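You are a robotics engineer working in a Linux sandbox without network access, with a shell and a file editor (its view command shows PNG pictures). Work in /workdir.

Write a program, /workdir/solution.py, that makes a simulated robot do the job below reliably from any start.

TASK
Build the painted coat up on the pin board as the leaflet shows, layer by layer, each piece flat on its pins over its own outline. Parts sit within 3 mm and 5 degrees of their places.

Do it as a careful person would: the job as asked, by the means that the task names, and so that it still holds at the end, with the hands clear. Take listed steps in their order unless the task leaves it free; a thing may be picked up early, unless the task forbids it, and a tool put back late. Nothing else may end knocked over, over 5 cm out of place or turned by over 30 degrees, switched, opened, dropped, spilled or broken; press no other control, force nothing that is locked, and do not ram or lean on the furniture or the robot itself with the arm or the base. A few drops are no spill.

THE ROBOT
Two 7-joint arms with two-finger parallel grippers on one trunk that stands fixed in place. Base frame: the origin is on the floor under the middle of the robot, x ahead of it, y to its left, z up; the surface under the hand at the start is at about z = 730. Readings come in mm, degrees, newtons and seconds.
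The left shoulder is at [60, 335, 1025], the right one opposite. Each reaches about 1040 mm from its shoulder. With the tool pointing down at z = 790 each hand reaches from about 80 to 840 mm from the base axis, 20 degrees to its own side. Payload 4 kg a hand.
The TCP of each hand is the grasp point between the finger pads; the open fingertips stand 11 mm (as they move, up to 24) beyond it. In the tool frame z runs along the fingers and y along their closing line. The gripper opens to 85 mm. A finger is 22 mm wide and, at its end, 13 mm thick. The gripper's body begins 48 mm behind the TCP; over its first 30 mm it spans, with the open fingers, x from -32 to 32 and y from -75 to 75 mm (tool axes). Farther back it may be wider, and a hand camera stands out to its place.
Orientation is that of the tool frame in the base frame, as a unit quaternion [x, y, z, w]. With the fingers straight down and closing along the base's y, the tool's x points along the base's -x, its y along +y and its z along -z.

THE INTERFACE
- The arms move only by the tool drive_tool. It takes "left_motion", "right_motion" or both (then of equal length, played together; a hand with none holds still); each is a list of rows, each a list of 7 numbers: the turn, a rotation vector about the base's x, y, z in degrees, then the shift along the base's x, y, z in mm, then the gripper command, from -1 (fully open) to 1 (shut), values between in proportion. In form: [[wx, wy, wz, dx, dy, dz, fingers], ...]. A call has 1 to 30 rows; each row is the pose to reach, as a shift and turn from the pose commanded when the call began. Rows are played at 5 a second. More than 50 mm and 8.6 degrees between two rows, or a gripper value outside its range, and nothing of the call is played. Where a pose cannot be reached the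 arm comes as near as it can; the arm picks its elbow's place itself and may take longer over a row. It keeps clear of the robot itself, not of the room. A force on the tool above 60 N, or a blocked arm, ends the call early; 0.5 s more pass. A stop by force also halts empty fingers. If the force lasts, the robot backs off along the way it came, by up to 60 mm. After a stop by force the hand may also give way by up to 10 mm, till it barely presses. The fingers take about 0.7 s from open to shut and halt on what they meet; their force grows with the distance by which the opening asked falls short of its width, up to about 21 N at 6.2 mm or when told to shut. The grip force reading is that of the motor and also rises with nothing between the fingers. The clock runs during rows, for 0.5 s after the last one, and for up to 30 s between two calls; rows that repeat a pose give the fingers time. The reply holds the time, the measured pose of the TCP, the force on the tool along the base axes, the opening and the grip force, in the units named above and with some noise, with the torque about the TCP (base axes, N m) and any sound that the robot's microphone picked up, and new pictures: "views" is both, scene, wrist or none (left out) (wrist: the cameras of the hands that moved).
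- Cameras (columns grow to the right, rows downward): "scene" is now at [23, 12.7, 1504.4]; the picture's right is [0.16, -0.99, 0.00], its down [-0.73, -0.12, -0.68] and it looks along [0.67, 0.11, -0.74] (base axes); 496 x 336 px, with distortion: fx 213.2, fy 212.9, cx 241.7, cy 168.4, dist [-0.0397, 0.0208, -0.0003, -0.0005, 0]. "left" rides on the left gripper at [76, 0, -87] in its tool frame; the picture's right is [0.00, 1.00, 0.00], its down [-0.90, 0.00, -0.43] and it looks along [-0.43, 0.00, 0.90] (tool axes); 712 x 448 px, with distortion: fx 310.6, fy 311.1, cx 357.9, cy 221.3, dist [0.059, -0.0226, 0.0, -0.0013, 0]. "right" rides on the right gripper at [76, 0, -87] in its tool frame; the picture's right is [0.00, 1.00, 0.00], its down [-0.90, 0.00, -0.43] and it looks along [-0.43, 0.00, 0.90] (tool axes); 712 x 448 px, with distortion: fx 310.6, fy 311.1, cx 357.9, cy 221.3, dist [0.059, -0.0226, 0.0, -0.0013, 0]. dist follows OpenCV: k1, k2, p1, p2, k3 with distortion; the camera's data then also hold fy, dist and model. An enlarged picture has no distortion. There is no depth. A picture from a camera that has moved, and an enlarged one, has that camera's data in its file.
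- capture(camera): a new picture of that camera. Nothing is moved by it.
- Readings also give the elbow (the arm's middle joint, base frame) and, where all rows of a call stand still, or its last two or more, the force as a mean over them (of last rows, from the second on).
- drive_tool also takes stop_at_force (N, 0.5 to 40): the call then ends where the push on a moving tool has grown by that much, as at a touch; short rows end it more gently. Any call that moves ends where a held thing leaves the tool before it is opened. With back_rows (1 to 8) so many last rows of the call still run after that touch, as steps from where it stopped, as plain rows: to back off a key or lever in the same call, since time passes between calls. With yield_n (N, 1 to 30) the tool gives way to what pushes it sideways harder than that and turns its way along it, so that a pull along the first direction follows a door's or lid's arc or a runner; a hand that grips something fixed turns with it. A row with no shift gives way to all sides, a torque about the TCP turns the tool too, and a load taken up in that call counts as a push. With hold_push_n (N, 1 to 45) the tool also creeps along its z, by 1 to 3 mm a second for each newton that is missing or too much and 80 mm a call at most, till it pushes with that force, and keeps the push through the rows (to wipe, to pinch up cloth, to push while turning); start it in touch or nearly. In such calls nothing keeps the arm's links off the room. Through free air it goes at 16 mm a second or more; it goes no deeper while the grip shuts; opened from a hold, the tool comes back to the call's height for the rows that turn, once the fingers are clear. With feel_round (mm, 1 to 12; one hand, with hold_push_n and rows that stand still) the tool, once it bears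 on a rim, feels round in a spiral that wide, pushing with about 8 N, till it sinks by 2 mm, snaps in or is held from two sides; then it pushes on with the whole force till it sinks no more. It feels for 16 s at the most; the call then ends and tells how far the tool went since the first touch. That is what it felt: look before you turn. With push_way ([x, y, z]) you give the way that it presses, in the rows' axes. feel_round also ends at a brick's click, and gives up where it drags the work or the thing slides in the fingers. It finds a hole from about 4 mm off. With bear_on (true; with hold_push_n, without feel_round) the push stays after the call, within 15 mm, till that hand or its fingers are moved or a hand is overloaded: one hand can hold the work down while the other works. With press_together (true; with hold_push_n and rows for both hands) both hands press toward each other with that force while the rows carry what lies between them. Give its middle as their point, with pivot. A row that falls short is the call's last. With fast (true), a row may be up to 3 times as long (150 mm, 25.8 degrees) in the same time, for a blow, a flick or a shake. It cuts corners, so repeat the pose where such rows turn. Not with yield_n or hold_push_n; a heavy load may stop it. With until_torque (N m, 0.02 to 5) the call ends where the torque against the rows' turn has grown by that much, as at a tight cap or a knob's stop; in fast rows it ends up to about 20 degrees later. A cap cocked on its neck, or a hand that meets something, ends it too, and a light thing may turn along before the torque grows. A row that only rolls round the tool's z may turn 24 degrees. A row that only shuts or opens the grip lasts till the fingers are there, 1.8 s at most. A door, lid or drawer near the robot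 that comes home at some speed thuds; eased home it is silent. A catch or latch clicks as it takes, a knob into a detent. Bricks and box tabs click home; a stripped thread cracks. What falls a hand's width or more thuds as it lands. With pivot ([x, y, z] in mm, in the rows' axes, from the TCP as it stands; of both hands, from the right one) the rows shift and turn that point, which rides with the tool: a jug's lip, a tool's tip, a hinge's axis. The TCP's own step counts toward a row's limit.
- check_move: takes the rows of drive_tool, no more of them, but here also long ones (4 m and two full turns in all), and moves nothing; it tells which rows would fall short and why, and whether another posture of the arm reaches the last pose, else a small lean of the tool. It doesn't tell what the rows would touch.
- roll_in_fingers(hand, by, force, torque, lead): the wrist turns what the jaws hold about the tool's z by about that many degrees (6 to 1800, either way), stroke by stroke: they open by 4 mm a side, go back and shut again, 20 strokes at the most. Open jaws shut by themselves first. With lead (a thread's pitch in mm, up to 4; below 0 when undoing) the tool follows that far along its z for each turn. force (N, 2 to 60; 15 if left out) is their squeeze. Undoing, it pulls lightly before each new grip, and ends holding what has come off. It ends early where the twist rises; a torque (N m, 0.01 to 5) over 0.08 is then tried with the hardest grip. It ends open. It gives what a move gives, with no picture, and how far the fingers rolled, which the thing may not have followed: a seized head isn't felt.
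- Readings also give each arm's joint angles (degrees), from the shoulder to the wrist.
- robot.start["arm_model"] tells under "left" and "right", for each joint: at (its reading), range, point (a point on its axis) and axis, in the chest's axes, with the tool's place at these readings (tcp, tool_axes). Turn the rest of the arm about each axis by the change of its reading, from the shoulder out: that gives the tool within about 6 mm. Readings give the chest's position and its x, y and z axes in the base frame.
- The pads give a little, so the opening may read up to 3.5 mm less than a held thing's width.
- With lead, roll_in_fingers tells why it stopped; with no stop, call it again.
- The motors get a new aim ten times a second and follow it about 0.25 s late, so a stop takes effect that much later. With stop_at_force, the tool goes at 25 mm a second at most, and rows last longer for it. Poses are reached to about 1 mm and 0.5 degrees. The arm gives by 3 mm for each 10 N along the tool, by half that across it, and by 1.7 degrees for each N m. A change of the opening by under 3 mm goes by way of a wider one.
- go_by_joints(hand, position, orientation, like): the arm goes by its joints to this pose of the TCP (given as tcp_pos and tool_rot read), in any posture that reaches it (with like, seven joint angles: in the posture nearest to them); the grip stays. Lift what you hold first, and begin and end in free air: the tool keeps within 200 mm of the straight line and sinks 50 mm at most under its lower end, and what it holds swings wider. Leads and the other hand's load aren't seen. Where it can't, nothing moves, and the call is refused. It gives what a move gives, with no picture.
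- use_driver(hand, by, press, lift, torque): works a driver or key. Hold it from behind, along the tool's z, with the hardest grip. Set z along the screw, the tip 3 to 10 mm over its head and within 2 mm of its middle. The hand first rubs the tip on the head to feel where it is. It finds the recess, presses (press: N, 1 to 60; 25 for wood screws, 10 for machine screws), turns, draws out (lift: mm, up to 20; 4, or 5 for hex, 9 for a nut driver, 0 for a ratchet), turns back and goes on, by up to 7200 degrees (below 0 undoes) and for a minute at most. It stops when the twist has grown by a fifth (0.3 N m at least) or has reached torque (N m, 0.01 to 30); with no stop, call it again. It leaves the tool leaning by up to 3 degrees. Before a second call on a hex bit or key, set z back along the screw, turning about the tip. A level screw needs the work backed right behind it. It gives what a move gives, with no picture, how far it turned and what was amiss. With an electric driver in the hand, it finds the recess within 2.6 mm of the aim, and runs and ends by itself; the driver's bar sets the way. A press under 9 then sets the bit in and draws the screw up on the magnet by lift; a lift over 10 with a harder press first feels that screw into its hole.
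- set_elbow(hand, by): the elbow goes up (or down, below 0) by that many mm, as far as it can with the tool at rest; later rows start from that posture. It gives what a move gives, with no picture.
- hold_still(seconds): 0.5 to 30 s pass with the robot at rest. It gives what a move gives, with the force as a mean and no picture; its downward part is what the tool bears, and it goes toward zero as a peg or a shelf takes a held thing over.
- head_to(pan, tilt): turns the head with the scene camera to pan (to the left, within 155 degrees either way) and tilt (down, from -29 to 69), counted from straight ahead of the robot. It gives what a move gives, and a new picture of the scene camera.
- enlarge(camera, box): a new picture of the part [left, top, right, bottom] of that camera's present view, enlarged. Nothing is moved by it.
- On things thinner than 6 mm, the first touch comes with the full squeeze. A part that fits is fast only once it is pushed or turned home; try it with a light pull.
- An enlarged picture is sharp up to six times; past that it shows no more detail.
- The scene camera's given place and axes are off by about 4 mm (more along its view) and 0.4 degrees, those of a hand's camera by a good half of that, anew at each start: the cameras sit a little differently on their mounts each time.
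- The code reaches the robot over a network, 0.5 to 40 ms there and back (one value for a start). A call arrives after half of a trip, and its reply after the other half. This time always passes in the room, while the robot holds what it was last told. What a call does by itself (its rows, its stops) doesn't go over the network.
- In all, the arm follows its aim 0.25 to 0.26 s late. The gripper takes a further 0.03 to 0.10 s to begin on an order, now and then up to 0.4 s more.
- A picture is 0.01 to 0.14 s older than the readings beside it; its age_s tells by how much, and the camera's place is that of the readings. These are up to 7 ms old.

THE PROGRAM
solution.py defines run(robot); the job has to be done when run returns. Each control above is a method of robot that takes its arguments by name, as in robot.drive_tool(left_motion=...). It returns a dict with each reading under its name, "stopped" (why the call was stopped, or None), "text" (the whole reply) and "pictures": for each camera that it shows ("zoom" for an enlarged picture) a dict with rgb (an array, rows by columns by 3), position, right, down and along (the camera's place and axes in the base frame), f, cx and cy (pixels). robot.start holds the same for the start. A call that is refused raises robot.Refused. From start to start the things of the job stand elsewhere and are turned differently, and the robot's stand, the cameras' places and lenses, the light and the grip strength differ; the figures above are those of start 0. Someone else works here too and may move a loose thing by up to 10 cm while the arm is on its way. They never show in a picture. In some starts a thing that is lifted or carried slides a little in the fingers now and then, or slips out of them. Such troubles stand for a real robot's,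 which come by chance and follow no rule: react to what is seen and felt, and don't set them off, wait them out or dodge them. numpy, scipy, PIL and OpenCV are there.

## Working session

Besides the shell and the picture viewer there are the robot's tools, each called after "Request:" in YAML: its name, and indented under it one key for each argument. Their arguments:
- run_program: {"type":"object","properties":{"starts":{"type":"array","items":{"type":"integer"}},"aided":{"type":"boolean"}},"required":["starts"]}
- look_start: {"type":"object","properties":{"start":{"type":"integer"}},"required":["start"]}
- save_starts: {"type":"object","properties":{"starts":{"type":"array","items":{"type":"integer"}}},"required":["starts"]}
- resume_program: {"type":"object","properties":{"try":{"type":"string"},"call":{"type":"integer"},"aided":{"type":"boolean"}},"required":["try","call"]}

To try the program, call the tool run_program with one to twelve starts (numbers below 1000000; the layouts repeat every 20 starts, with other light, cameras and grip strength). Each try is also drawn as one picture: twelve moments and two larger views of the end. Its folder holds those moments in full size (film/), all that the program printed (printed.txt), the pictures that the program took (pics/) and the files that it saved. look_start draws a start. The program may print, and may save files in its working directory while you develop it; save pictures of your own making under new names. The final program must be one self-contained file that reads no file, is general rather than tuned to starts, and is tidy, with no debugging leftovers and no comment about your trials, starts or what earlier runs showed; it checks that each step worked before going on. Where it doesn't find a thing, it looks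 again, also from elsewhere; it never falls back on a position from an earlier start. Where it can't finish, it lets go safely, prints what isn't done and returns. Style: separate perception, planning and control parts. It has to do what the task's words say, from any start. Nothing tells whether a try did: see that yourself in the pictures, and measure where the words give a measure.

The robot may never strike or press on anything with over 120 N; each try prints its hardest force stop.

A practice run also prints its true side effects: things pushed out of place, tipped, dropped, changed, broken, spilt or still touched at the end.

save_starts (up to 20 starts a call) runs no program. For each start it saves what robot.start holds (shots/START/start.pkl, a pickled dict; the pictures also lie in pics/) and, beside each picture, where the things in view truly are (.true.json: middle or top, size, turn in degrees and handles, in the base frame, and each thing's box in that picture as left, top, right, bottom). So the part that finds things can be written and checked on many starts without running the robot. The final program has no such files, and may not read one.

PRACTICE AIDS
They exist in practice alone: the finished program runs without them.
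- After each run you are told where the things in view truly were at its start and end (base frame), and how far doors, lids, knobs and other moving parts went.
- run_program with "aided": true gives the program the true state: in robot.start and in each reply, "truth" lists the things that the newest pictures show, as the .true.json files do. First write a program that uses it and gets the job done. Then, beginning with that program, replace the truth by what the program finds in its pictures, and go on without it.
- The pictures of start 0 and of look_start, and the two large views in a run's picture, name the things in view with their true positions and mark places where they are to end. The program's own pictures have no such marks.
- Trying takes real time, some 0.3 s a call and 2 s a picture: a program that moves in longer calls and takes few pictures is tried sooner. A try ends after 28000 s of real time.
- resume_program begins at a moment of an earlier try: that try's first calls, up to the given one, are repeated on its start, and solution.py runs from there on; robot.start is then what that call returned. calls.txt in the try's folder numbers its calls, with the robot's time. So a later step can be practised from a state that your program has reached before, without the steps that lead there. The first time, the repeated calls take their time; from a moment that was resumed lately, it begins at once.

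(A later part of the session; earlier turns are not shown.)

```bash
cd /workdir && sed -n 480,510p src/2_see.py && cat src/3_plan.py
```

```text
    for face in piece.faces[1:]:
        matches = []
        for spin in np.arange(0.0, 360.0, 15.0):
            turns = [at(turn(z=spin) @ turn(*slope) @ face.body, np.zeros(3)) for slope in SLOPES]
            matches.append(max((hull.place(points, pose) for pose in turns), key=score))
        peaks = [match for k, match in enumerate(matches)
                 if match.score >= max(matches[k - 1].score, matches[k - 23].score)]
        for match in sorted(peaks, key=score, reverse=True)[:5]:
            yield match.pose @ shift(z=THICKNESS / 2)


def measure_body(views, piece, spot, known):
    """The pose of a piece that lies any way up near a point, from views all round it."""
    for view in views:
        view.single_out(piece, known)
    fits = [fit_outline(views, piece.silhouette, guess, (5, 4, 3, 3, 2, 2, 2), LOOSE)
            for guess in body_guesses(Hull(views, spot, piece.radius + 35.0), piece)]
    good = [fit for fit in fits if fit.quality >= max(map(quality, fits)) - 0.1]
    note('      body', len(fits), [(fit.quality, sum(paint_evidence(view, piece, fit.pose) for view in views)) for fit in good])  #DEV
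    return max(good, key=lambda fit: fit.quality + 0.2 * np.sign(
        sum(paint_evidence(view, piece, fit.pose) for view in views)))


def uppermost_face(piece, pose):
    """The face that is nearest to level when the painted one has this pose, and its own pose."""
    return min(((face, pose @ inv(face.body)) for face in piece.faces), key=lambda way: tilt(way[1]))


# ----------------------------------------------------------------------------
# Planning
# ----------------------------------------------------------------------------

Pinch = namedtuple("Pinch", "pose width cost")
Grasp = namedtuple("Grasp", "side tool width play cost")  # tool: in the piece's frame
Release = namedtuple("Release", "cost tool ground")
Push = namedtuple("Push", "side tools")

DOWN = turn(y=180.0)
CAMERA_MOUNT = frame((0, 1, 0), (-0.902, 0, -0.4317), (-0.4317, 0, 0.902), (75.6, 0, -87))
SHOULDERS = {"left": np.array([60.0, 335.0, 1025.0]), "right": np.array([60.0, -335.0, 1025.0])}
UPPER_ARM, FOREARM, HAND = 421.0, 314.0, 309.5
PAD_WIDTH = 22.0
TRAVEL_HEIGHT = 55.0  # of fingertips and load over the board
RELEASE_PLAY, WIDE_PLAY = 2.0, 8.0  # between a pad and a piece let go on the pins, on the mat
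SEATED = 2.5  # how high a piece in its place may look to stand
SLANTS = np.array([0, 15, 30, 40, 50, 60, 70, 75, 80, 90])  # at which a piece may be let go


class Solid:
    """All that lies under some polygons of a plane."""

    def __init__(self, polygons, cell=0.5):
        points = np.concatenate(polygons)
        self.cell, self.corner = cell, points.min(axis=0) - 40.0
        size = ((points.max(axis=0) + 40.0 - self.corner) / cell).astype(int)
        outside = np.ones(size[::-1], np.uint8)
        for polygon in polygons:
            fill(outside, (polygon - self.corner) / cell, 0)
        self.field = cell * cv2.distanceTransform(outside, cv2.DIST_L2, 5)

    def room(self, points):
        """The least distance of some points; height counts threefold, being known better."""
        cells = np.rint((points[:, :2] - self.corner) / self.cell).astype(int)
        columns, rows = np.clip(cells, 0, np.array(self.field.shape[::-1]) - 1).T
        return np.maximum(self.field[rows, columns], 3.0 * points[:, 2]).min()


SOLIDS = {face: Solid([face.polygon]) for piece in PIECES for face in piece.faces}
PIN_SOLIDS = {height: Solid([pin[:2] + PIN_RADIUS * CIRCLE for pin in PINS if pin[2] == height])
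              for height in set(PINS[:, 2])}
BOARD_SOLID, MAT_SOLID = Solid([BOARD]), Solid([MAT], 1.0)
TABLE_SOLID, WALL_SOLID = Solid([rectangle(4000.0, 4000.0)], 20.0), Solid([WALLS], 5.0)
LEAFLET_SOLID = Solid([LEAFLET + 10.0 * np.sign(LEAFLET - LEAFLET.mean(axis=0))], 2.0)


class Scene:
    """Where the things are believed to be."""

    def __init__(self):
        self.board = self.mat = self.leaflet = None
        self.loose = {}
        self.built = []

    def place(self, piece):
        return self.board @ piece.place

    def offset(self, piece):
        """A loose piece's pose, counted from its place."""
        return inv(self.place(piece)) @ self.loose[piece]

    def wanting(self):
        return [piece for piece in PIECES if piece not in self.built]

    def uppermost(self, piece):
        """The face by which a loose piece is known, or None."""
        return next((face for face in piece.faces if face in self.loose), None)

    def leads(self, piece):
        return [(face, self.loose[face]) for face in piece.faces if face in self.loose]

    def forget(self, piece):
        self.loose = {face: pose for face, pose in self.loose.items() if face.piece is not piece}

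    def supports(self):
        return [(TABLE_SOLID, self.mat @ shift(z=-MAT_SIZE[2])), (MAT_SOLID, self.mat),
                (BOARD_SOLID, self.board), *[(SOLIDS[one], self.place(one)) for one in self.built]]

    def resting(self, face, pose, sight):
        """A piece's pose if it lay level on the first thing along a line of sight through it."""
        for solid, place in sorted(self.supports(), key=lambda support: -support[1][2, 3]):
            way = (place[2, 3] + face.thickness - pose[2, 3]) / sight[2]
            level = shift(*way * np.asarray(sight)) @ levelled(pose)
            if solid.room(apply(inv(place) @ level, [(0.0, 0.0, -face.thickness - 1.0)])) == 0:
                break
        return level

    def on_table(self, pose):
        return depth_inside(TABLE, [(inv(self.mat) @ pose)[:2, 3]])[0] > 12.0

    def on_board(self, face):
        """Whether a loose piece reaches over the board."""
        return depth_inside(BOARD, apply(inv(self.board) @ self.loose[face], face.corners)).max() > 0

    def over(self, piece):
        """The built pieces that lie on one."""
        return [upper for upper in self.built if covers(upper, piece)]

    def admits(self, face, pose):
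        """Whether a piece could lie there, not sunk into the table or what stands on it."""
        corners = apply(pose, face.corners)
        core = np.r_[corners + 0.2 * (corners.mean(axis=0) - corners), [corners.mean(axis=0)]]
        return room(core + (0.0, 0.0, 3.5), np.eye(4), self.supports()) > 0.0

    def poses(self):
        return {**self.loose, **{piece: self.place(piece) for piece in self.built}}

    def travel_height(self):
        return (BOARD_HEIGHT if self.board is None else self.board[2, 3]) + TRAVEL_HEIGHT

    def uprights(self):
        return [(LEAFLET_SOLID, self.leaflet @ shift(z=10.0)), (WALL_SOLID, self.mat @ shift(z=FAR))]

    def obstacles(self, but=None):
        return [*self.supports(), *self.uprights(),
                *[(solid, self.board @ shift(z=height)) for height, solid in PIN_SOLIDS.items()],
                *[(SOLIDS[face], pose) for face, pose in self.loose.items() if face != but]]


def room(points, pose, obstacles):
    """How far the points of a body at this pose stay from all obstacles."""
    return min([FAR, *(solid.room(apply(inv(place) @ pose, points)) for solid, place in obstacles)])


@lru_cache(maxsize=None)
def hand_points(opening):
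    """Points on the faces of the hand that can meet what lies under it."""
    points = []
    for block in hand_blocks(opening):
        low, high = block.min(axis=0), block.max(axis=0)
        spacing = 3.0 if high[2] > -30.0 else 12.0
        cells = grid(*[np.linspace(a, b, int((b - a) / spacing) + 2) for a, b in zip(low, high)])
        points.append(cells[(cells[:, 2] == high[2]) | np.isin(cells[:, 0], (low[0], high[0]))])
    return np.concatenate(points)


def hand_room(tool, width, play, obstacles):
    """The room for a hand that opens and shuts around something of this width."""
    return min(room(hand_points(round(opening)), tool, obstacles)
               for opening in (width + 2 * play, width - 1.0))


def stance(side, tool):
    """A tool's distance, bearing and height from a shoulder, its twist and its lean."""
    x, y = tool[:2, 3] - SHOULDERS[side][:2]
    bearing = np.degrees(np.arctan2(y, x))
    local = turn(z=-bearing) @ tool @ DOWN
    twist = heading(local) % 360.0
    lean = rotation_vector(local @ turn(z=-twist))[:2]
    return np.array([np.hypot(x, y), bearing, tool[2, 3], twist, *lean])


def tool_in(side, stance):
    distance, bearing, height, twist, *lean = stance
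    return (shift(*SHOULDERS[side][:2], height) @ turn(z=bearing) @ shift(distance)
            @ turn(*lean) @ turn(z=twist) @ DOWN)


def strain(side, tool):
    """How near a pose brings an arm to its limits; infinite beyond them."""
    wrist = apply(tool, (0.0, 0.0, -HAND)) - SHOULDERS[side]
    span = norm(wrist)
    if not 262.0 < span < 715.0:
        return np.inf
    outward = wrist / span
    upward = np.array([0.0, 0.0, 1.0]) - outward[2] * outward
    along = (UPPER_ARM ** 2 + span ** 2 - FOREARM ** 2) / (2 * span)
    elbow = along * outward + np.sqrt(UPPER_ARM ** 2 - along ** 2) * upward / norm(upward)
    bend = np.degrees(np.arccos(np.clip((wrist - elbow) @ tool[:3, 2] / FOREARM, -1.0, 1.0)))
    twist = abs(wrap(stance(side, tool)[3]))
    margins = np.array([(span - 262.0) / 40, (715.0 - span) / 40, (112.0 - bend) / 15,
                        (twist - 10.0) / 50, (norm(wrist[:2]) - 170.0) / 100])
    return np.inf if margins.min() < 0 else 4.0 * (np.maximum(1.0 - margins, 0.0) ** 2).sum()


def lifted(scene, tool, load=()):
    """The pose above this one at which fingertips and load clear the pins."""
    points = np.concatenate([*hand_blocks(0.0)[:2], *hand_blocks(85.0), *load])
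    return shift(z=max(scene.travel_height() - apply(tool, points)[:, 2].min(), 0.0)) @ tool


def within_row(tool, last):
    step = difference(tool, last)
    return norm(step[:3]) < 42.0 and norm(step[3:]) < 8.0


def sweep(side, start, end):
    """Tool poses that lead from one stance to another, easing in and out."""
    for count in range(2, 400, 2):
        middle = [start + (end - start) * (0.5 + k * np.pi / 4 / count) for k in (-1, 1)]
        if within_row(*[tool_in(side, part) for part in middle]):
            shares = 0.5 - 0.5 * np.cos(np.linspace(0.0, np.pi, count + 1))
            tools = [tool_in(side, start + share * (end - start)) for share in shares]
            if all(map(within_row, tools[1:], tools)):
                break
    return tools[1:]


def plan_route(scene, side, start, goal, load=()):
    """Tool poses from a stance to a pose; they swing round the shoulder, clear of what is tall."""
    end = stance(side, goal)
    direct = sweep(side, start, end)
    if scene.leaflet is None:
        return direct
    points, uprights = np.concatenate([hand_points(85), *load]), scene.uprights()
    wanted = min(25.0, *[0.8 * room(points, tool, uprights) for tool in (direct[0], goal)])
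    tools = direct
    for limit in max(start[0], end[0]) - np.array([50.0, 100.0, 200.0]):
        if min(room(points, tool, uprights) for tool in tools) >= wanted:
            break
        inner = [np.r_[min(part[0], max(limit, 300.0)), part[1:]] for part in (start, end)]
        stops = [start, *inner, end]
        tools = [tool for pair in zip(stops, stops[1:]) for tool in sweep(side, *pair)]
    return [lifted(scene, tool, load) for tool in tools]


def viewpoint(side, target, distance, twist, lean, sight=None):
    """The tool pose whose camera faces a point, the tool leaning out from the shoulder.

    The line of sight, unless given, passes a little above the middle of the picture.
    """
    bearing = stance(side, shift(*target) @ DOWN)[1]
    camera = turn(z=bearing) @ turn(y=-lean) @ turn(z=twist) @ DOWN @ CAMERA_MOUNT
    sight = camera[:3, :3] @ (0.0, -0.17, 0.985) if sight is None else sight
    return at(camera, target - distance * sight) @ inv(CAMERA_MOUNT)


def plan_look(scene, side, target, twist, sight=None):
    """A comfortable pose, of about this twist, for a wide look at a point; or None."""
    obstacles, options = scene.obstacles(), []
    for spin, lean in grid(np.arange(30.0, 331.0, 30.0), np.arange(-36.0, 37.0, 12.0)):
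        tool = lifted(scene, viewpoint(side, target, 250.0, spin, lean, sight))
        right, down, ahead = apply(inv(tool @ CAMERA_MOUNT), target)
        if abs(right) < 0.5 * ahead and -0.55 * ahead < down < 0.05 * ahead:
            options.append((strain(side, tool) + abs(lean) / 12 + abs(spin - twist) / 60, tool))
    for cost, tool in sorted(options, key=lambda option: option[0]):
        if cost < np.inf and room(hand_points(85), tool, obstacles) > 30.0:
            return tool
    return None


@lru_cache(maxsize=None)
def pinches(face):
    """The places at which two flat pads hold a piece without turning it."""
    points, best = rim(face.polygon, 0.5)[0], {}
    for angle in np.arange(0.0, 180.0, 1.5):
        along, across = (points @ turn(z=angle)[:2, :2]).T
        for middle in np.arange(along.min() + 4.0, along.max() - 4.0, 2.0):
            under, near = (abs(along - middle) < PAD_WIDTH / 2 + extra for extra in (0.0, 1.5))
            low, high = across[under].min(), across[under].max()
            if high - low > 72.0 or np.ptp(across[near]) > high - low + 1.0:
                continue
            upper, lower = along[under & (across > high - 0.5)], along[under & (across < low + 0.5)]
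            base = min(upper.max() - lower.min(), lower.max() - upper.min())
            pose = turn(z=angle) @ shift(middle, (low + high) / 2)
            cost = (PAD_WIDTH - base) / 6 + (norm(pose[:2, 3]) / 35) ** 2
            key = angle // 9, middle // 6
            if base > 8.0 and (key not in best or cost < best[key].cost):
                best[key] = Pinch(pose, high - low, cost)
    return list(best.values())


def pinch_tool(pinch, flip, pitch, depth):
    """The tool pose whose pads reach so far down a piece's walls."""
    lean = turn(z=flip) @ turn(y=pitch) @ DOWN
    pad = apply(lean, grid(np.linspace(-PAD_WIDTH / 2, PAD_WIDTH / 2, 12), [0.0],
                           fingertip(pinch.width - 2.0) - np.arange(14.0)))
    low = pad[:, 2].min()
    return pinch.pose @ shift(-pad[pad[:, 2] < low + depth, 0].mean(), 0.0, -depth - low) @ lean


@lru_cache(maxsize=None)
def holds(face):
    """All ways to hold a piece, the firmest first; one that must be turned is held aslant."""
    ways = []
    for pinch in pinches(face):
        by_faces = abs(pinch.pose[:3, 1] @ face.body[:3, 2]) > 0.3
        upright = face is face.piece or by_faces
        pitches = np.array((0.0, 12.0, 25.0) if upright else (25.0, 35.0, 45.0, 52.0))
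        deepest = min(face.thickness - 2.0, 10.0 if by_faces else FAR)
        for flip, pitch, spare in grid((0.0, 180.0), np.union1d(pitches, -pitches), (0.0, 1.5, 3.0)):
            cost = pinch.cost + spare + abs(pitch) / 8 * upright + 4.0 * by_faces
            ways.append((cost, pinch, flip, pitch, deepest - spare * (1 + by_faces)))
    return sorted(ways, key=lambda way: way[0])


def is_open(pinch, poses, obstacles):
    """Whether the places of the fingers at a pinch are free, for a piece in these poses."""
    across = np.outer((1, -1), pinch.width / 2 + np.array([3.0, 9.0, 15.0])).ravel()
    spots = apply(pinch.pose, grid([0.0], across, [-1.0]))
    return all(room(spots, pose, obstacles) > 0.0 for pose in poses)


def column_strain(side, tool):
    return max(strain(side, tool), strain(side, shift(z=60.0) @ tool))


def plan_grasp(scene, face, sides, goal=None, failed=()):
    """The best grasp of a loose piece, to set it down at a goal or else anywhere; or None."""
    obstacles, best = scene.obstacles(but=face), Grasp(None, None, 0.0, 0.0, np.inf)
    poses = [pose for pose in (scene.loose[face], goal) if pose is not None]
    blocked = {id(pinch) for pinch in pinches(face) if not is_open(pinch, poses, obstacles)}
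    for firmness, pinch, *way in holds(face):
        if firmness >= best.cost:
            break
        if id(pinch) in blocked:
            continue
        tool = pinch_tool(pinch, *way)
        ends = [pose @ tool for pose in poses]
        effort, side = min((sum(column_strain(side, end) for end in ends), side) for side in sides)
        cost = firmness + effort + 2.0 * sum(gap(tool, other) < 12.0 for other in failed)
        if cost < best.cost:
            cost += (letting_go(face, pinch.width, inv(tool)).cost if goal is None
                     else crowding(hand_room(ends[1], pinch.width, RELEASE_PLAY, obstacles)))
        for play in (5.0, 3.5, 2.0):
            if cost + crowding(play) < best.cost:
                total = cost + crowding(min(play, hand_room(ends[0], pinch.width, play, obstacles)))
                if total < best.cost:
                    best = Grasp(side, tool, pinch.width, play, total)
    return best if best.side else None


def crowding(space):
    return max(6.0 / space - 1.5, 0.0) if space > 0.9 else np.inf


def handier_side(source, goal):
    """The arm that is better placed to carry something from one point to another."""
    def effort(side):
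        spans = [np.hypot(*(point - SHOULDERS[side])[:2]) for point in (source, goal)]
        return sum(((span - 480.0) / 100.0) ** 4 for span in spans)
    return min(SHOULDERS, key=effort)


def neighbours(scene, face):
    """The loose pieces that lie within a finger's reach of one."""
    return [other for other, pose in scene.loose.items() if other is not face
            and SOLIDS[face].room(apply(inv(scene.loose[face]) @ pose, other.underside)) < 25.0]


def plan_escape(scene, face):
    """The least level shift that brings a piece out from under the overhangs of the coat."""
    roofs = [(SOLIDS[one], scene.place(one) @ shift(z=1.0 - THICKNESS)) for one in scene.built]
    points = raised(rim(face.polygon, 2.0)[0])
    steps = [shift(*length * way) for length in np.arange(0.0, 13.0, 2.0) for way in CIRCLE]
    return next((step for step in steps if room(points, step @ scene.loose[face], roofs) > 2.5),
                steps[0])


def letting_go(face, width, pose):
    """The gentlest way to let a held piece go over a level floor so that its paint comes up.

    It is let go flat, or aslant so that it falls flat; failing that it is stood on edge.
    Gives the tool's pose over the floor's origin and the ground that the piece needs.
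    """
    paint = (DOWN @ pose @ face.body)[:3, 2]
    axis = np.cross(paint, (0.0, 0.0, 1.0))
    slope = np.degrees(np.arctan2(norm(axis), paint[2]))
    axis /= max(norm(axis), 1e-9)
    hand = np.concatenate(hand_blocks(width) + hand_blocks(width + 2 * WIDE_PLAY))
    best = Release(np.inf, None, None)
    for slant in SLANTS[SLANTS <= slope]:
        lean = slope - slant
        tool = turn(*lean * axis) @ DOWN
        corners = apply(tool @ pose, face.corners)
        foot = corners[corners[:, 2].argmin()]
        floor = min(foot[2], apply(tool, hand)[:, 2].min() - 1.0 - lean / 30)
        falls = slant == 0 or (corners.mean(axis=0) - foot) @ (axis[1], -axis[0], 0.0) > 2.0
        cost = (foot[2] - floor) / 3 + lean / 30 + slant / 45 + 4.0 * (not falls)
        if cost < best.cost and lean < 85.0 and (falls or slant == 90):
            fallen = foot + apply(turn(*slant * axis), corners - foot)
            origin = np.r_[fallen.mean(axis=0)[:2], floor]
            best = Release(cost, shift(*-origin) @ tool, np.r_[corners, fallen] - origin)
    return best


def plan_rest(scene, side, load):
    """A free spot of the mat for a held piece, and the tool's poses at and after letting go."""
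    _, tool, ground = letting_go(load.face, load.width, load.pose)
    if tool is None:
        return None
    ground = raised(rim(cv2.convexHull(np.float32(ground[:, :2]))[:, 0], 5.0)[0])
    tools = [tool, tool @ shift(z=-load.face.radius - 20.0)]
    obstacles, options = scene.obstacles()[2:], []
    for x, y, spin in grid(np.arange(-300.0, 301.0, 25.0), np.arange(-125.0, 126.0, 25.0),
                           np.arange(0.0, 360.0, 30.0)):
        spot = scene.mat @ shift(x, y) @ turn(z=spin)
        if (abs(apply(inv(scene.mat) @ spot, ground)[:, :2]) < MAT[2]).all():
            offset = difference(spot @ tool @ load.pose, scene.board)
            options.append((sum(strain(side, spot @ part) for part in tools)
                            + norm(offset[:2]) / 100 + abs(offset[5]) / 90, spot))
    best_cost, best = np.inf, None
    for cost, spot in sorted(options, key=lambda option: option[0]):
        if cost >= best_cost:
            break
        cost += crowding(room(ground, spot, obstacles) / 6)
        if cost < best_cost:
            cost += crowding(min(hand_room(spot @ part, load.width, WIDE_PLAY, obstacles) / 3
                                 for part in tools))
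        if cost < best_cost:
            best_cost, best = cost, (spot, *[spot @ part for part in tools])
    return best


def plan_probes(piece, entry):
    """Ever wider moves of a piece that rests on pin tips, in short runs.

    A piece that is on higher pins already swings about those; else it spirals.
    """
    threaded, waiting = piece.holes[piece.entries > entry], piece.holes[piece.entries == entry]
    phases = np.radians(np.arange(45.0, 1801.0, 45.0))
    reach = np.linspace(0.8, 2.8, len(phases))
    xs, ys = reach * np.cos(phases), reach * np.sin(phases)
    if len(threaded):
        pivot = threaded.mean(axis=0)
        swings = np.degrees(1.3 * ys / norm(waiting - pivot, axis=1).max())
        moves = [shift(*pivot + 0.3 * x * CIRCLE[k // 8 * 3 % 12]) @ turn(z=swing) @ shift(*-pivot)
                 for k, (x, swing) in enumerate(zip(xs, swings))]
    else:
        moves = [shift(x, y) for x, y in zip(xs, ys)]
    return [moves[k:k + 4] for k in range(0, len(moves), 4)]


def plan_push(scene, face, poses, middle):
    """How shut fingers can bear on a piece, near a point of it, in all these poses; or None."""
    obstacles, spots = scene.obstacles(but=face), face.underside[:, :2]
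    for spot in spots[np.argsort(norm(spots - middle, axis=1))][:400:2]:
        for spin in (0.0, 90.0, 180.0, 270.0):
            tool = shift(*spot, fingertip(0.0)) @ turn(z=spin) @ DOWN
            tools = [levelled(pose) @ tool for pose in poses]
            effort, side = min((column_strain(side, tools[0]), side) for side in SHOULDERS)
            if effort < 2.0 and all(room(hand_points(0), each, obstacles) > 2.0 for each in tools):
                return Push(side, tools)
    return None


def plan_drag(scene, face):
    """How to slide a hemmed-in piece to where it has more room; or None."""
    pose, obstacles = scene.loose[face], scene.obstacles(but=face)
    points, normals = rim(face.polygon, 3.0, trim=1.5)
    walls, feet = raised(points - 2.0 * normals, -1.0), raised(4.0 * CIRCLE, -face.thickness - 2.0)
    before, options = room(walls, pose, obstacles), []
    for angle in np.arange(0.0, 360.0, 15.0):
        step, path = turn(z=angle)[:3, 0] * 3.0, [pose]
        while len(path) < 25:
            path = [*path, shift(*step) @ path[-1]]
            space = room(walls, path[-1], obstacles)
            if space < min(0.6 * before, 1.2) or not scene.on_table(path[-1]):
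                break
            if space > before + 5.0:
                falls = any(room(foot[None], path[-1], obstacles) > 0.0 for foot in feet[::3])
                options.append((len(path) / 4 - min(space, 22.0) + 12.0 * falls, path))
    paths = [path for _, path in sorted(options, key=lambda option: option[0])[:20:4]]
    return next(filter(None, (plan_push(scene, face, path, (0.0, 0.0)) for path in paths)), None)


def hole_error(piece, offset):
    """How far the holes of a piece are off their pins, given its offset from its place."""
    return norm(apply(offset, raised(piece.holes, -THICKNESS))[:, :2] - piece.holes, axis=1).max()


def hole_heights(piece, offset):
    return apply(offset, raised(piece.holes))[:, 2]


def next_entry(piece, offset):
    """The height of the highest pin tips that a piece has yet to pass, or 0."""
    return piece.entries[hole_heights(piece, offset) > piece.entries - 3.0].max(initial=0.0)


def is_threaded(piece, offset):
    return hole_error(piece, offset) < 2.5 and not next_entry(piece, offset)


def is_home(piece, offset, slack=SEATED):
    """Whether a piece is on its pins, with no corner higher than slack over its place."""
    return is_threaded(piece, offset) and apply(offset, raised(piece.polygon))[:, 2].max() < slack
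```

```bash
cd /workdir && sed -n 1,420p src/4_do.py
```

```text
# ----------------------------------------------------------------------------
# Control
# ----------------------------------------------------------------------------

ATTEMPTS, SEARCHES = 14, 4  # at most, for one piece
FULL_OPENING = 85.0
PARK_JOINTS = [-36.0, 16.0, 0.0, 101.0, 0.0, 63.0, 0.0]
SEARCH_SPOTS = [(0, 0), (-180, 0), (180, 0), (0, 150), (-220, 130), (220, 130), (-360, 0), (360, 0)]
SIGHTS = raised(0.5 * CIRCLE[::3], -0.866)  # lines of sight from all round
LIGHT_PUSH, FIRM_PUSH = 2.5, 5.0  # newtons; more turns a piece in the fingers


class Trouble(Exception):
    """A step did not work."""


class Lost(Trouble):
    """A piece is nowhere to be seen."""


def zoom(robot, camera, finder, points):
    """An enlarged picture of what lies around some points; finder is the camera's whole view."""
    pixels, size = finder.pixels(points), np.array(finder.hidden.shape[::-1])
    low = np.clip(pixels.min(axis=0) - 6, 0, size - 40).astype(int)
    high = np.clip(pixels.max(axis=0) + 6, low + 40, size).astype(int)
    return robot.enlarge(camera=camera, box=[*low.tolist(), *high.tolist()])["pictures"]["zoom"]


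def around(face, pose, margin):
    """The corners of a piece's surroundings."""
    low, high = face.polygon.min(axis=0) - margin, face.polygon.max(axis=0) + margin
    return apply(pose, box(*zip(low, high), (0.0, -face.thickness)))


def lying(scene, view, piece, poses):
    """Poses at the right heights for some that a view suggests; those off the table are left out."""
    found = []
    for pose in poses:
        pose = scene.resting(piece, pose, pose[:3, 3] - view.pose[:3, 3])
        if scene.on_table(pose) and all(norm((pose - other)[:3, 3]) > 12.0 for other in found):
            found.append(pose)
    return found


class Load:
    """A piece in a hand; the anchor is its pose there as touch has told it."""

    def __init__(self, face, width, pose):
        self.face, self.width = face, width
        self.pose = self.anchor = pose


class Arm:
    """An arm with its gripper and its camera."""

    def __init__(self, robot, side):
        self.robot, self.side = robot, side
        self.sign = 1.0 if side == "left" else -1.0
        self.offset = np.zeros(3)  # from the arm's readings to the common frame
        self.read(robot.start)
        self.aim, self.asked, self.load = self.tool, FULL_OPENING, None
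        self.parked = self.fell_short = False
        picture = robot.start["pictures"][side]
        self.finder = View(picture, camera_pose(picture))
        self.camera_offset = (self.tool @ CAMERA_MOUNT)[:3, 3] - picture["position"]
        self.camera_error, self.tint = np.eye(4), np.zeros(3)

    def read(self, reply):
        self.tool = shift(*(self.offset + reply[self.side + "_tcp_pos"]))
        self.tool[:3, :3] = Rotation.from_quat(reply[self.side + "_tool_rot"]).as_matrix()
        self.opening = reply[self.side + "_gripper_width"]
        self.joints = reply[self.side + "_joint angles"]

    def stance(self):
        """The present stance, its twist counted as the last joint is wound."""
        now = stance(self.side, self.tool)
        now[3] += 360.0 * round((180.0 - self.sign * self.joints[6] - now[3]) / 360.0)
        return now

    def is_tangled(self):
        """Whether the wrist has flipped over, or the arm has run into a joint's limit."""
        return self.fell_short or abs(self.joints[4]) > 135.0

    def holds(self):
        return self.load is not None and self.opening > self.asked + 2.5

    def cargo(self):
        """The corners of what the hand holds, in the tool frame."""
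        return [apply(self.load.pose, self.load.face.corners)] if self.load else []

    def play(self, tools, **options):
        """Plays up to 30 poses; tells whether it got through them."""
        fingers = float(np.clip(1.0 - 2.0 * self.asked / FULL_OPENING, -1.0, 1.0))
        rows = [[*np.roll(difference(tool, self.aim), 3).tolist(), fingers] for tool in tools]
        reply = self.robot.drive_tool(**{self.side + "_motion": rows}, **options)
        self.read(reply)
        self.aim, self.parked = self.tool if reply["stopped"] else tools[-1], False
        if reply["stopped"]: note('stopped', reply["stopped"][:90], reply[self.side + "_ft_force"], self.tool[:3, 3])  #DEV
        if self.load and not self.holds():
            raise Trouble("it slipped out of the fingers")
        return not reply["stopped"]

    def drive(self, tools, guard=None):
        """Passes through some poses; tells whether it got through them without a touch.

        The arm moves in small jerks, so half of what it misses by is put down to chance.
        """
        options = {"stop_at_force": guard} if guard else {}
        if not all(self.play(tools[k:k + 30], **options) for k in range(0, len(tools), 30)):
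            return False
        if gap(self.tool, self.aim) > 12.0:
            self.aim, self.fell_short = self.tool, True
            return False
        self.aim = nudged(self.aim, 0.5 * difference(self.tool, self.aim))
        return True

    def glide(self, goal, step=15.0, guard=None):
        """Goes straight to a pose."""
        way = difference(goal, self.aim)
        count = int(max(norm(way[:3]) / step, norm(way[3:]) / 4.0)) + 1
        return self.drive([nudged(self.aim, way * (k + 1) / count) for k in range(count)], guard)

    def settle(self, goal, lever=30.0):
        """Tries a few times to stand right over a pose, also with what reaches out so far."""
        for _ in range(5):
            way = difference(goal, self.tool)
            if norm(way[:2]) + lever * np.radians(abs(way[5])) < 0.65 and gap(goal, self.tool) < 2.0:
                break
            self.glide(goal)
        note('   settle', difference(goal, self.tool), _)  #DEV

    def press(self, tools, force):
        """Bears down with a force while it passes over some poses."""
        self.play([at(tool, (*tool[:2, 3], self.aim[2, 3])) for tool in tools],
                  hold_push_n=force, push_way=[0.0, 0.0, -1.0])
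        self.aim = at(self.aim, (*self.aim[:2, 3], self.tool[2, 3] - 1.0))

    def sink(self, force):
        """Goes down until it bears on something."""
        for _ in range(8):
            height = self.tool[2, 3]
            self.press([self.aim] * 8, force)
            note('      sink', self.tool[:3, 3])  #DEV
            if self.tool[2, 3] > height - 1.5:
                break

    def travel(self, scene, goal):
        self.aim = self.tool
        if not self.drive(plan_route(scene, self.side, self.stance(), goal, self.cargo())):
            raise Trouble(f"the {self.side} arm did not get where it was sent")

    def hover(self, scene, goal):
        self.travel(scene, lifted(scene, goal, self.cargo()))

    def rise(self, scene):
        """Goes straight up to the height for travel, slowly at first."""
        top = lifted(scene, self.tool, self.cargo())
        way = top[2, 3] - self.tool[2, 3]
        self.drive([at(top, top[:3, 3] - (0.0, 0.0, way * (1.0 - share ** 2)))
                    for share in np.linspace(0.0, 1.0, int(way / 7.0) + 2)[1:]])

    def park(self, scene):
        goal = tool_in(self.side, (390.0, 35.0 * self.sign, 980.0, 180.0, 0.0, 0.0))
        if self.is_tangled():
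            self.untangle(goal)
        if not self.parked:
            self.travel(scene, goal)
        self.parked = True

    def untangle(self, goal):
        """Draws back and up, and goes from there by the joints to a pose in the usual posture."""
        back = 60.0 * unit(SHOULDERS[self.side][:2] - self.tool[:2, 3]) * self.fell_short
        self.glide(shift(*back) @ self.tool, guard=10.0)
        self.glide(at(self.tool, (*self.tool[:2, 3], goal[2, 3])), guard=10.0)
        self.fell_short = False
        with suppress(self.robot.Refused):
            self.read(self.robot.go_by_joints(
                hand=self.side, position=goal[:3, 3].tolist(), like=PARK_JOINTS,
                orientation=Rotation.from_matrix(goal[:3, :3]).as_quat().tolist()))
        note('untangled', self.joints, self.tool[:3, 3])  #DEV

    def grip(self, opening):
        self.asked = float(np.clip(opening, 0.0, FULL_OPENING))
        self.play([self.aim] * 3)

    def release(self, play):
        opening, self.load = self.load.width + 2 * play, None
        self.grip(opening)

    def look(self, around=None):
        """A view from the hand: the whole one, or enlarged around some points."""
        if around is None:
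            picture = self.robot.capture(camera=self.side)["pictures"][self.side]
        else:
            self.finder.pose = self.tool @ CAMERA_MOUNT @ self.camera_error
            picture = zoom(self.robot, self.side, self.finder, around)
        pose = shift(*(self.offset + self.camera_offset)) @ camera_pose(picture) @ self.camera_error
        view = View(picture, pose, self.tint)
        view.hide_hand(self.tool, self.opening)
        view.rgb, view.pic = picture["rgb"], REC[-1][2]['pictures'][next(iter(REC[-1][2]['pictures']))]  #DEV
        return view


class Lookout:
    """Moves the cameras and keeps the scene up to date."""

    def __init__(self, robot):
        self.robot, self.scene = robot, Scene()
        self.arms = {side: Arm(robot, side) for side in SHOULDERS}
        self.head_error = np.eye(4)  # from the head camera's frame to the common one
        self.pans = cycle((0.0, 12.0, -12.0))
        self.board_lost = True
        self.brushwork = {}

    def use(self, side):
        """Makes way for an arm."""
        for arm in self.arms.values():
            if arm.side != side or arm.is_tangled():
                arm.park(self.scene)
        return self.arms.get(side)

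    def visit(self, target, twist=None, side=None, sight=None):
        """Brings a hand's camera over a point; gives that arm, or None if it has no room."""
        scene = self.scene
        arm = self.use(side or handier_side(target, scene.board[:3, 3]))
        tool = plan_look(scene, arm.side, target, twist or arm.stance()[3], sight)
        if tool is None:
            return None
        arm.travel(scene, tool)
        return arm

    def hide_fixtures(self, view):
        scene = self.scene
        view.hide(apply(scene.board, np.r_[raised(BOARD), raised(BOARD, -BOARD_SIZE[2])]))
        view.hide(apply(scene.leaflet, raised(LEAFLET)))
        for piece in scene.built:
            view.hide_piece(piece, scene.place(piece))

    def survey(self):
        """Finds board, mat, leaflet and loose pieces with the head camera."""
        scene = self.scene
        self.use(None)
        picture = self.robot.head_to(pan=next(self.pans), tilt=55.0)["pictures"]["scene"]
        whole = View(picture, self.head_error @ camera_pose(picture))
        board = scene.board
        if self.board_lost:
            middle = apply(self.head_error, (520.0, 0.0, BOARD_HEIGHT))
            board = find_board([whole], middle, (800.0, 1200.0)).pose
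        pictures = [zoom(self.robot, "scene", whole,
                         raised(rectangle(500.0, 350.0)) + board[:3, 3] + (10.0, side, -8.0))
                    for side in (0.0, -345.0, 345.0)]
        tint = mat_tint([View(pictures[0], self.head_error @ camera_pose(pictures[0]))], board)
        tiles = [View(tile, self.head_error @ camera_pose(tile), tint) for tile in pictures]
        if self.board_lost:
            fit = fit_outline(tiles[:1], BOARD_OUTLINE, board, (8, 5, 3), FLAT)
            note('board by head', fit.quality, fit.pose[:3, 3], heading(fit.pose))  #DEV
            if fit.quality < 0.45:
                raise Trouble("the board was not found")
            scene.board, self.board_lost = fit.pose, False
        if scene.mat is None:
            scene.mat = find_mat(tiles, scene.board)
            scene.leaflet = find_leaflet(whole, scene.mat)
        for tile in tiles:
            self.hide_fixtures(tile)
        chart = Chart(tiles, scene.mat @ shift(z=THICKNESS), (1100.0, 560.0), 1.5)
        found = spot_pieces(chart, scene.wanting(), 0.25)
        scene.loose = {piece: match.pose for piece, match in found.items()}
        note('survey', {p.name: round(m.score, 2) for p, m in found.items()})  #DEV

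    def calibrate(self, side):
        """Finds how a hand's camera sits, and gives the board's pose as that arm sees it."""
        scene, arm = self.scene, self.use(side)
        middle, views = scene.board[:3, 3], []
        inward = np.r_[SHOULDERS[side][:2] - middle[:2], 0.0]
        for twist, lean, nearer in ((60, 0, 80.0), (140, 22, 0.0), (220, 22, 0.0), (300, 0, 80.0)):
            target = middle + nearer * inward / norm(inward)
            arm.travel(scene, viewpoint(side, target, 245.0, twist, lean))
            views.append(arm.look(apply(scene.board, raised(BOARD * 1.25))))
        given = views[0].pose
        fit = fit_outline(views, BOARD_OUTLINE, scene.board, (20, 12, 8, 5, 3, 2, 1.2, 1, 1),
                          (15.0, 15.0, 5.0, 0.5, 0.5, 3.0), camera_slack=(3, 3, 4, 0.4, 0.4, 0.4))
        if fit.quality < 0.5:
            raise Trouble("the board was not found")
        arm.camera_error = arm.camera_error @ inv(given) @ views[0].pose
        arm.tint = arm.tint + mat_tint(views, fit.pose)
        note('calibrated', side, fit.quality, difference(arm.camera_error, np.eye(4)), difference(fit.pose, shift() @ turn(z=-90)))  #DEV
        return levelled(fit.pose)

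    def prepare(self):
        """Brings the head camera and both hands into one frame, that of the right arm."""
        scene = self.scene
        self.board_lost, scene.mat, scene.leaflet = True, None, None
        self.survey()
        left, right = self.calibrate("left"), self.calibrate("right")
        self.arms["left"].offset = right[:3, 3] - left[:3, 3]
        self.arms["left"].tool[:3, 3] += self.arms["left"].offset
        self.head_error = shift(*(right[:3, 3] - scene.board[:3, 3]))
        scene.board, scene.mat = right, self.head_error @ scene.mat
        scene.leaflet = self.head_error @ scene.leaflet
        scene.loose = {piece: self.head_error @ pose for piece, pose in scene.loose.items()}
        return True

    def sight_board(self, arm):
        """Renews the board's pose as a hand sees it past the pieces."""
        scene = self.scene
        view = arm.look(apply(scene.board, raised(BOARD * 1.15)))
        for piece, pose in scene.poses().items():
            view.hide_piece(piece, pose)
        if arm.load:
            view.hide_piece(arm.load.face, arm.tool @ arm.load.pose)
        for spans, slack in (((3, 2, 1.2, 1), UNMOVED), ((14, 10, 7, 5, 3, 2, 1.2, 1), STEADY)):
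            fit = fit_outline([view], BOARD_OUTLINE, scene.board, spans, slack)
            show('board', view, None, fit, difference(fit.pose, scene.board))  #DEV
            if fit.quality > SURE:
                scene.board = at(levelled(fit.pose), (*fit.pose[:2, 3], scene.board[2, 3]))
                return
        self.board_lost = True
        raise Trouble("the board was not where it had been seen")

    def look_over(self, arm, piece, pose):
        """Renews the places of what lies around a piece; gives the poses that it may have."""
        scene, view = self.scene, arm.look()
        self.hide_fixtures(view)
        plane = at(scene.mat, (*pose[:2, 3], scene.mat[2, 3] + THICKNESS))
        found = spot_pieces(Chart([view], plane, (440.0, 440.0), 1.5), scene.wanting(), 0.3)
        poses = [pose]
        if piece in found:
            poses.insert(0 if found[piece].score > SURE else 1, found[piece].pose)
        scene.loose.update({other: match.pose for other, match in found.items()
                            if match.score > SURE and scene.uppermost(other) in (other, None)})
        note('look_over', {p.name: round(m.score, 2) for p, m in found.items()})  #DEV
        for other in scene.loose.items():
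            view.hide_piece(*other)
        scene.mat = fit_outline([view], MAT_OUTLINE, scene.mat, (10, 6, 3),
                                (4.0, 4.0, 0.01, 0.01, 0.01, 0.5)).pose
        return poses

    def gauge(self, view, piece, guess):
        """The pose of a loose piece that fits a close view best."""
        fit = measure_face(view, piece, guess)
        if fit.quality < CLEAR and piece in self.brushwork:
            fit = measure_brushwork(view, piece, self.brushwork[piece], guess)
        level = self.scene.resting(piece, fit.pose, fit.pose[:3, 3] - view.pose[:3, 3])
        return steadied(view, piece, fit, level)

    def measure(self, arm, piece, guess):
        """Renews a loose piece's pose from a close view; tells whether that worked."""
        view = arm.look(around(piece, guess, 14.0))
        fit = self.gauge(view, piece, guess)
        show('measure', view, piece, fit)  #DEV
        if not (is_genuine(view, piece, fit) and self.scene.admits(piece, fit.pose)):
            return False
        self.scene.forget(piece)
        self.scene.loose[piece] = fit.pose
        if fit.quality > 0.7:
            self.memorise(view, piece, fit.pose)
        return True

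    def memorise(self, view, piece, pose):
        """Notes a piece's brushwork, if a view shows more of it than any before, and enough."""
        marks = Chart([view], pose, (2 * piece.radius + 10.0,) * 2, MARK_CELL).marks(piece.polygon)
        note('   marks', len(marks.spots))  #DEV
        if len(marks.spots) > (len(self.brushwork[piece].spots) if piece in self.brushwork else 120):
            self.brushwork[piece] = marks

    def confirm(self, piece, pose, twist):
        """Measures a piece that is thought to lie paint up; gives the arm that saw it, or None."""
        arm = self.visit(pose[:3, 3], twist)
        found = arm and any(self.measure(arm, piece, one) for one in self.look_over(arm, piece, pose))
        return arm if found else None

    def examine(self, piece, spot):
        """Measures a piece that may lie any way up near a point; gives the arm that saw it, or None."""
        scene, views = self.scene, []
        arm = self.use(handier_side(spot, scene.board[:3, 3]))
        for sight in SIGHTS:
            if self.visit(spot, None, arm.side, sight):
                views.append(arm.look(spot + raised((piece.radius + 40.0) * CIRCLE)))
                views[-1].hide(apply(scene.leaflet, raised(LEAFLET)))
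        if len(views) < 2:
            return None
        known = {face: pose for face, pose in scene.poses().items() if face.piece is not piece}
        fit = measure_body(views, piece, spot + (0.0, 0.0, 10.0), known)
        face, pose = uppermost_face(piece, fit.pose)
        for view in views: show('body', view, face, fit._replace(pose=pose), spot)  #DEV
        if fit.quality < 0.55 or not scene.admits(face, pose):
            return None
        scene.forget(piece)
        scene.loose[face] = pose
        return arm

    def scan(self, piece, spot, twist):
        """Looks around a point for a piece that may lie any way up, on top of anything.

        Gives the faces and poses that are worth a closer look.
        """
        scene, arm = self.scene, self.visit(spot, twist)
        if arm is None:
            return []
        view = arm.look()
        view.hide(apply(scene.leaflet, raised(LEAFLET)))
        low, guesses = at(scene.mat, (*spot[:2], scene.mat[2, 3] + THICKNESS)), []
        if piece in self.brushwork:
            match = recognise(view, self.brushwork[piece], low, (520.0, 440.0))
            note('scan by brushwork', spot, match.score, match.pose[:3, 3], tilt(match.pose))  #DEV
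            guesses += [match.pose] if match.score else []
        for other, pose in scene.poses().items():
            if other.piece.paint == "cream":
                view.hide_piece(other, pose)
        bare = lying(scene, view, piece, bare_patches(Chart([view], low, (560.0, 440.0), 1.5)))
        for other, pose in scene.poses().items():
            if other.piece.paint == piece.paint:
                view.hide_piece(other, pose)
        charts = [Chart([view], low, (560.0, 440.0), 1.5),
                  Chart([view], scene.board @ shift(z=33.0), (260.0, 320.0), 1.5)]
        matches = sorted((match for chart in charts for match in chart.find(piece.polygon, piece.paint)
                          if match.score > 0.2), key=score, reverse=True)
        fits = []
```

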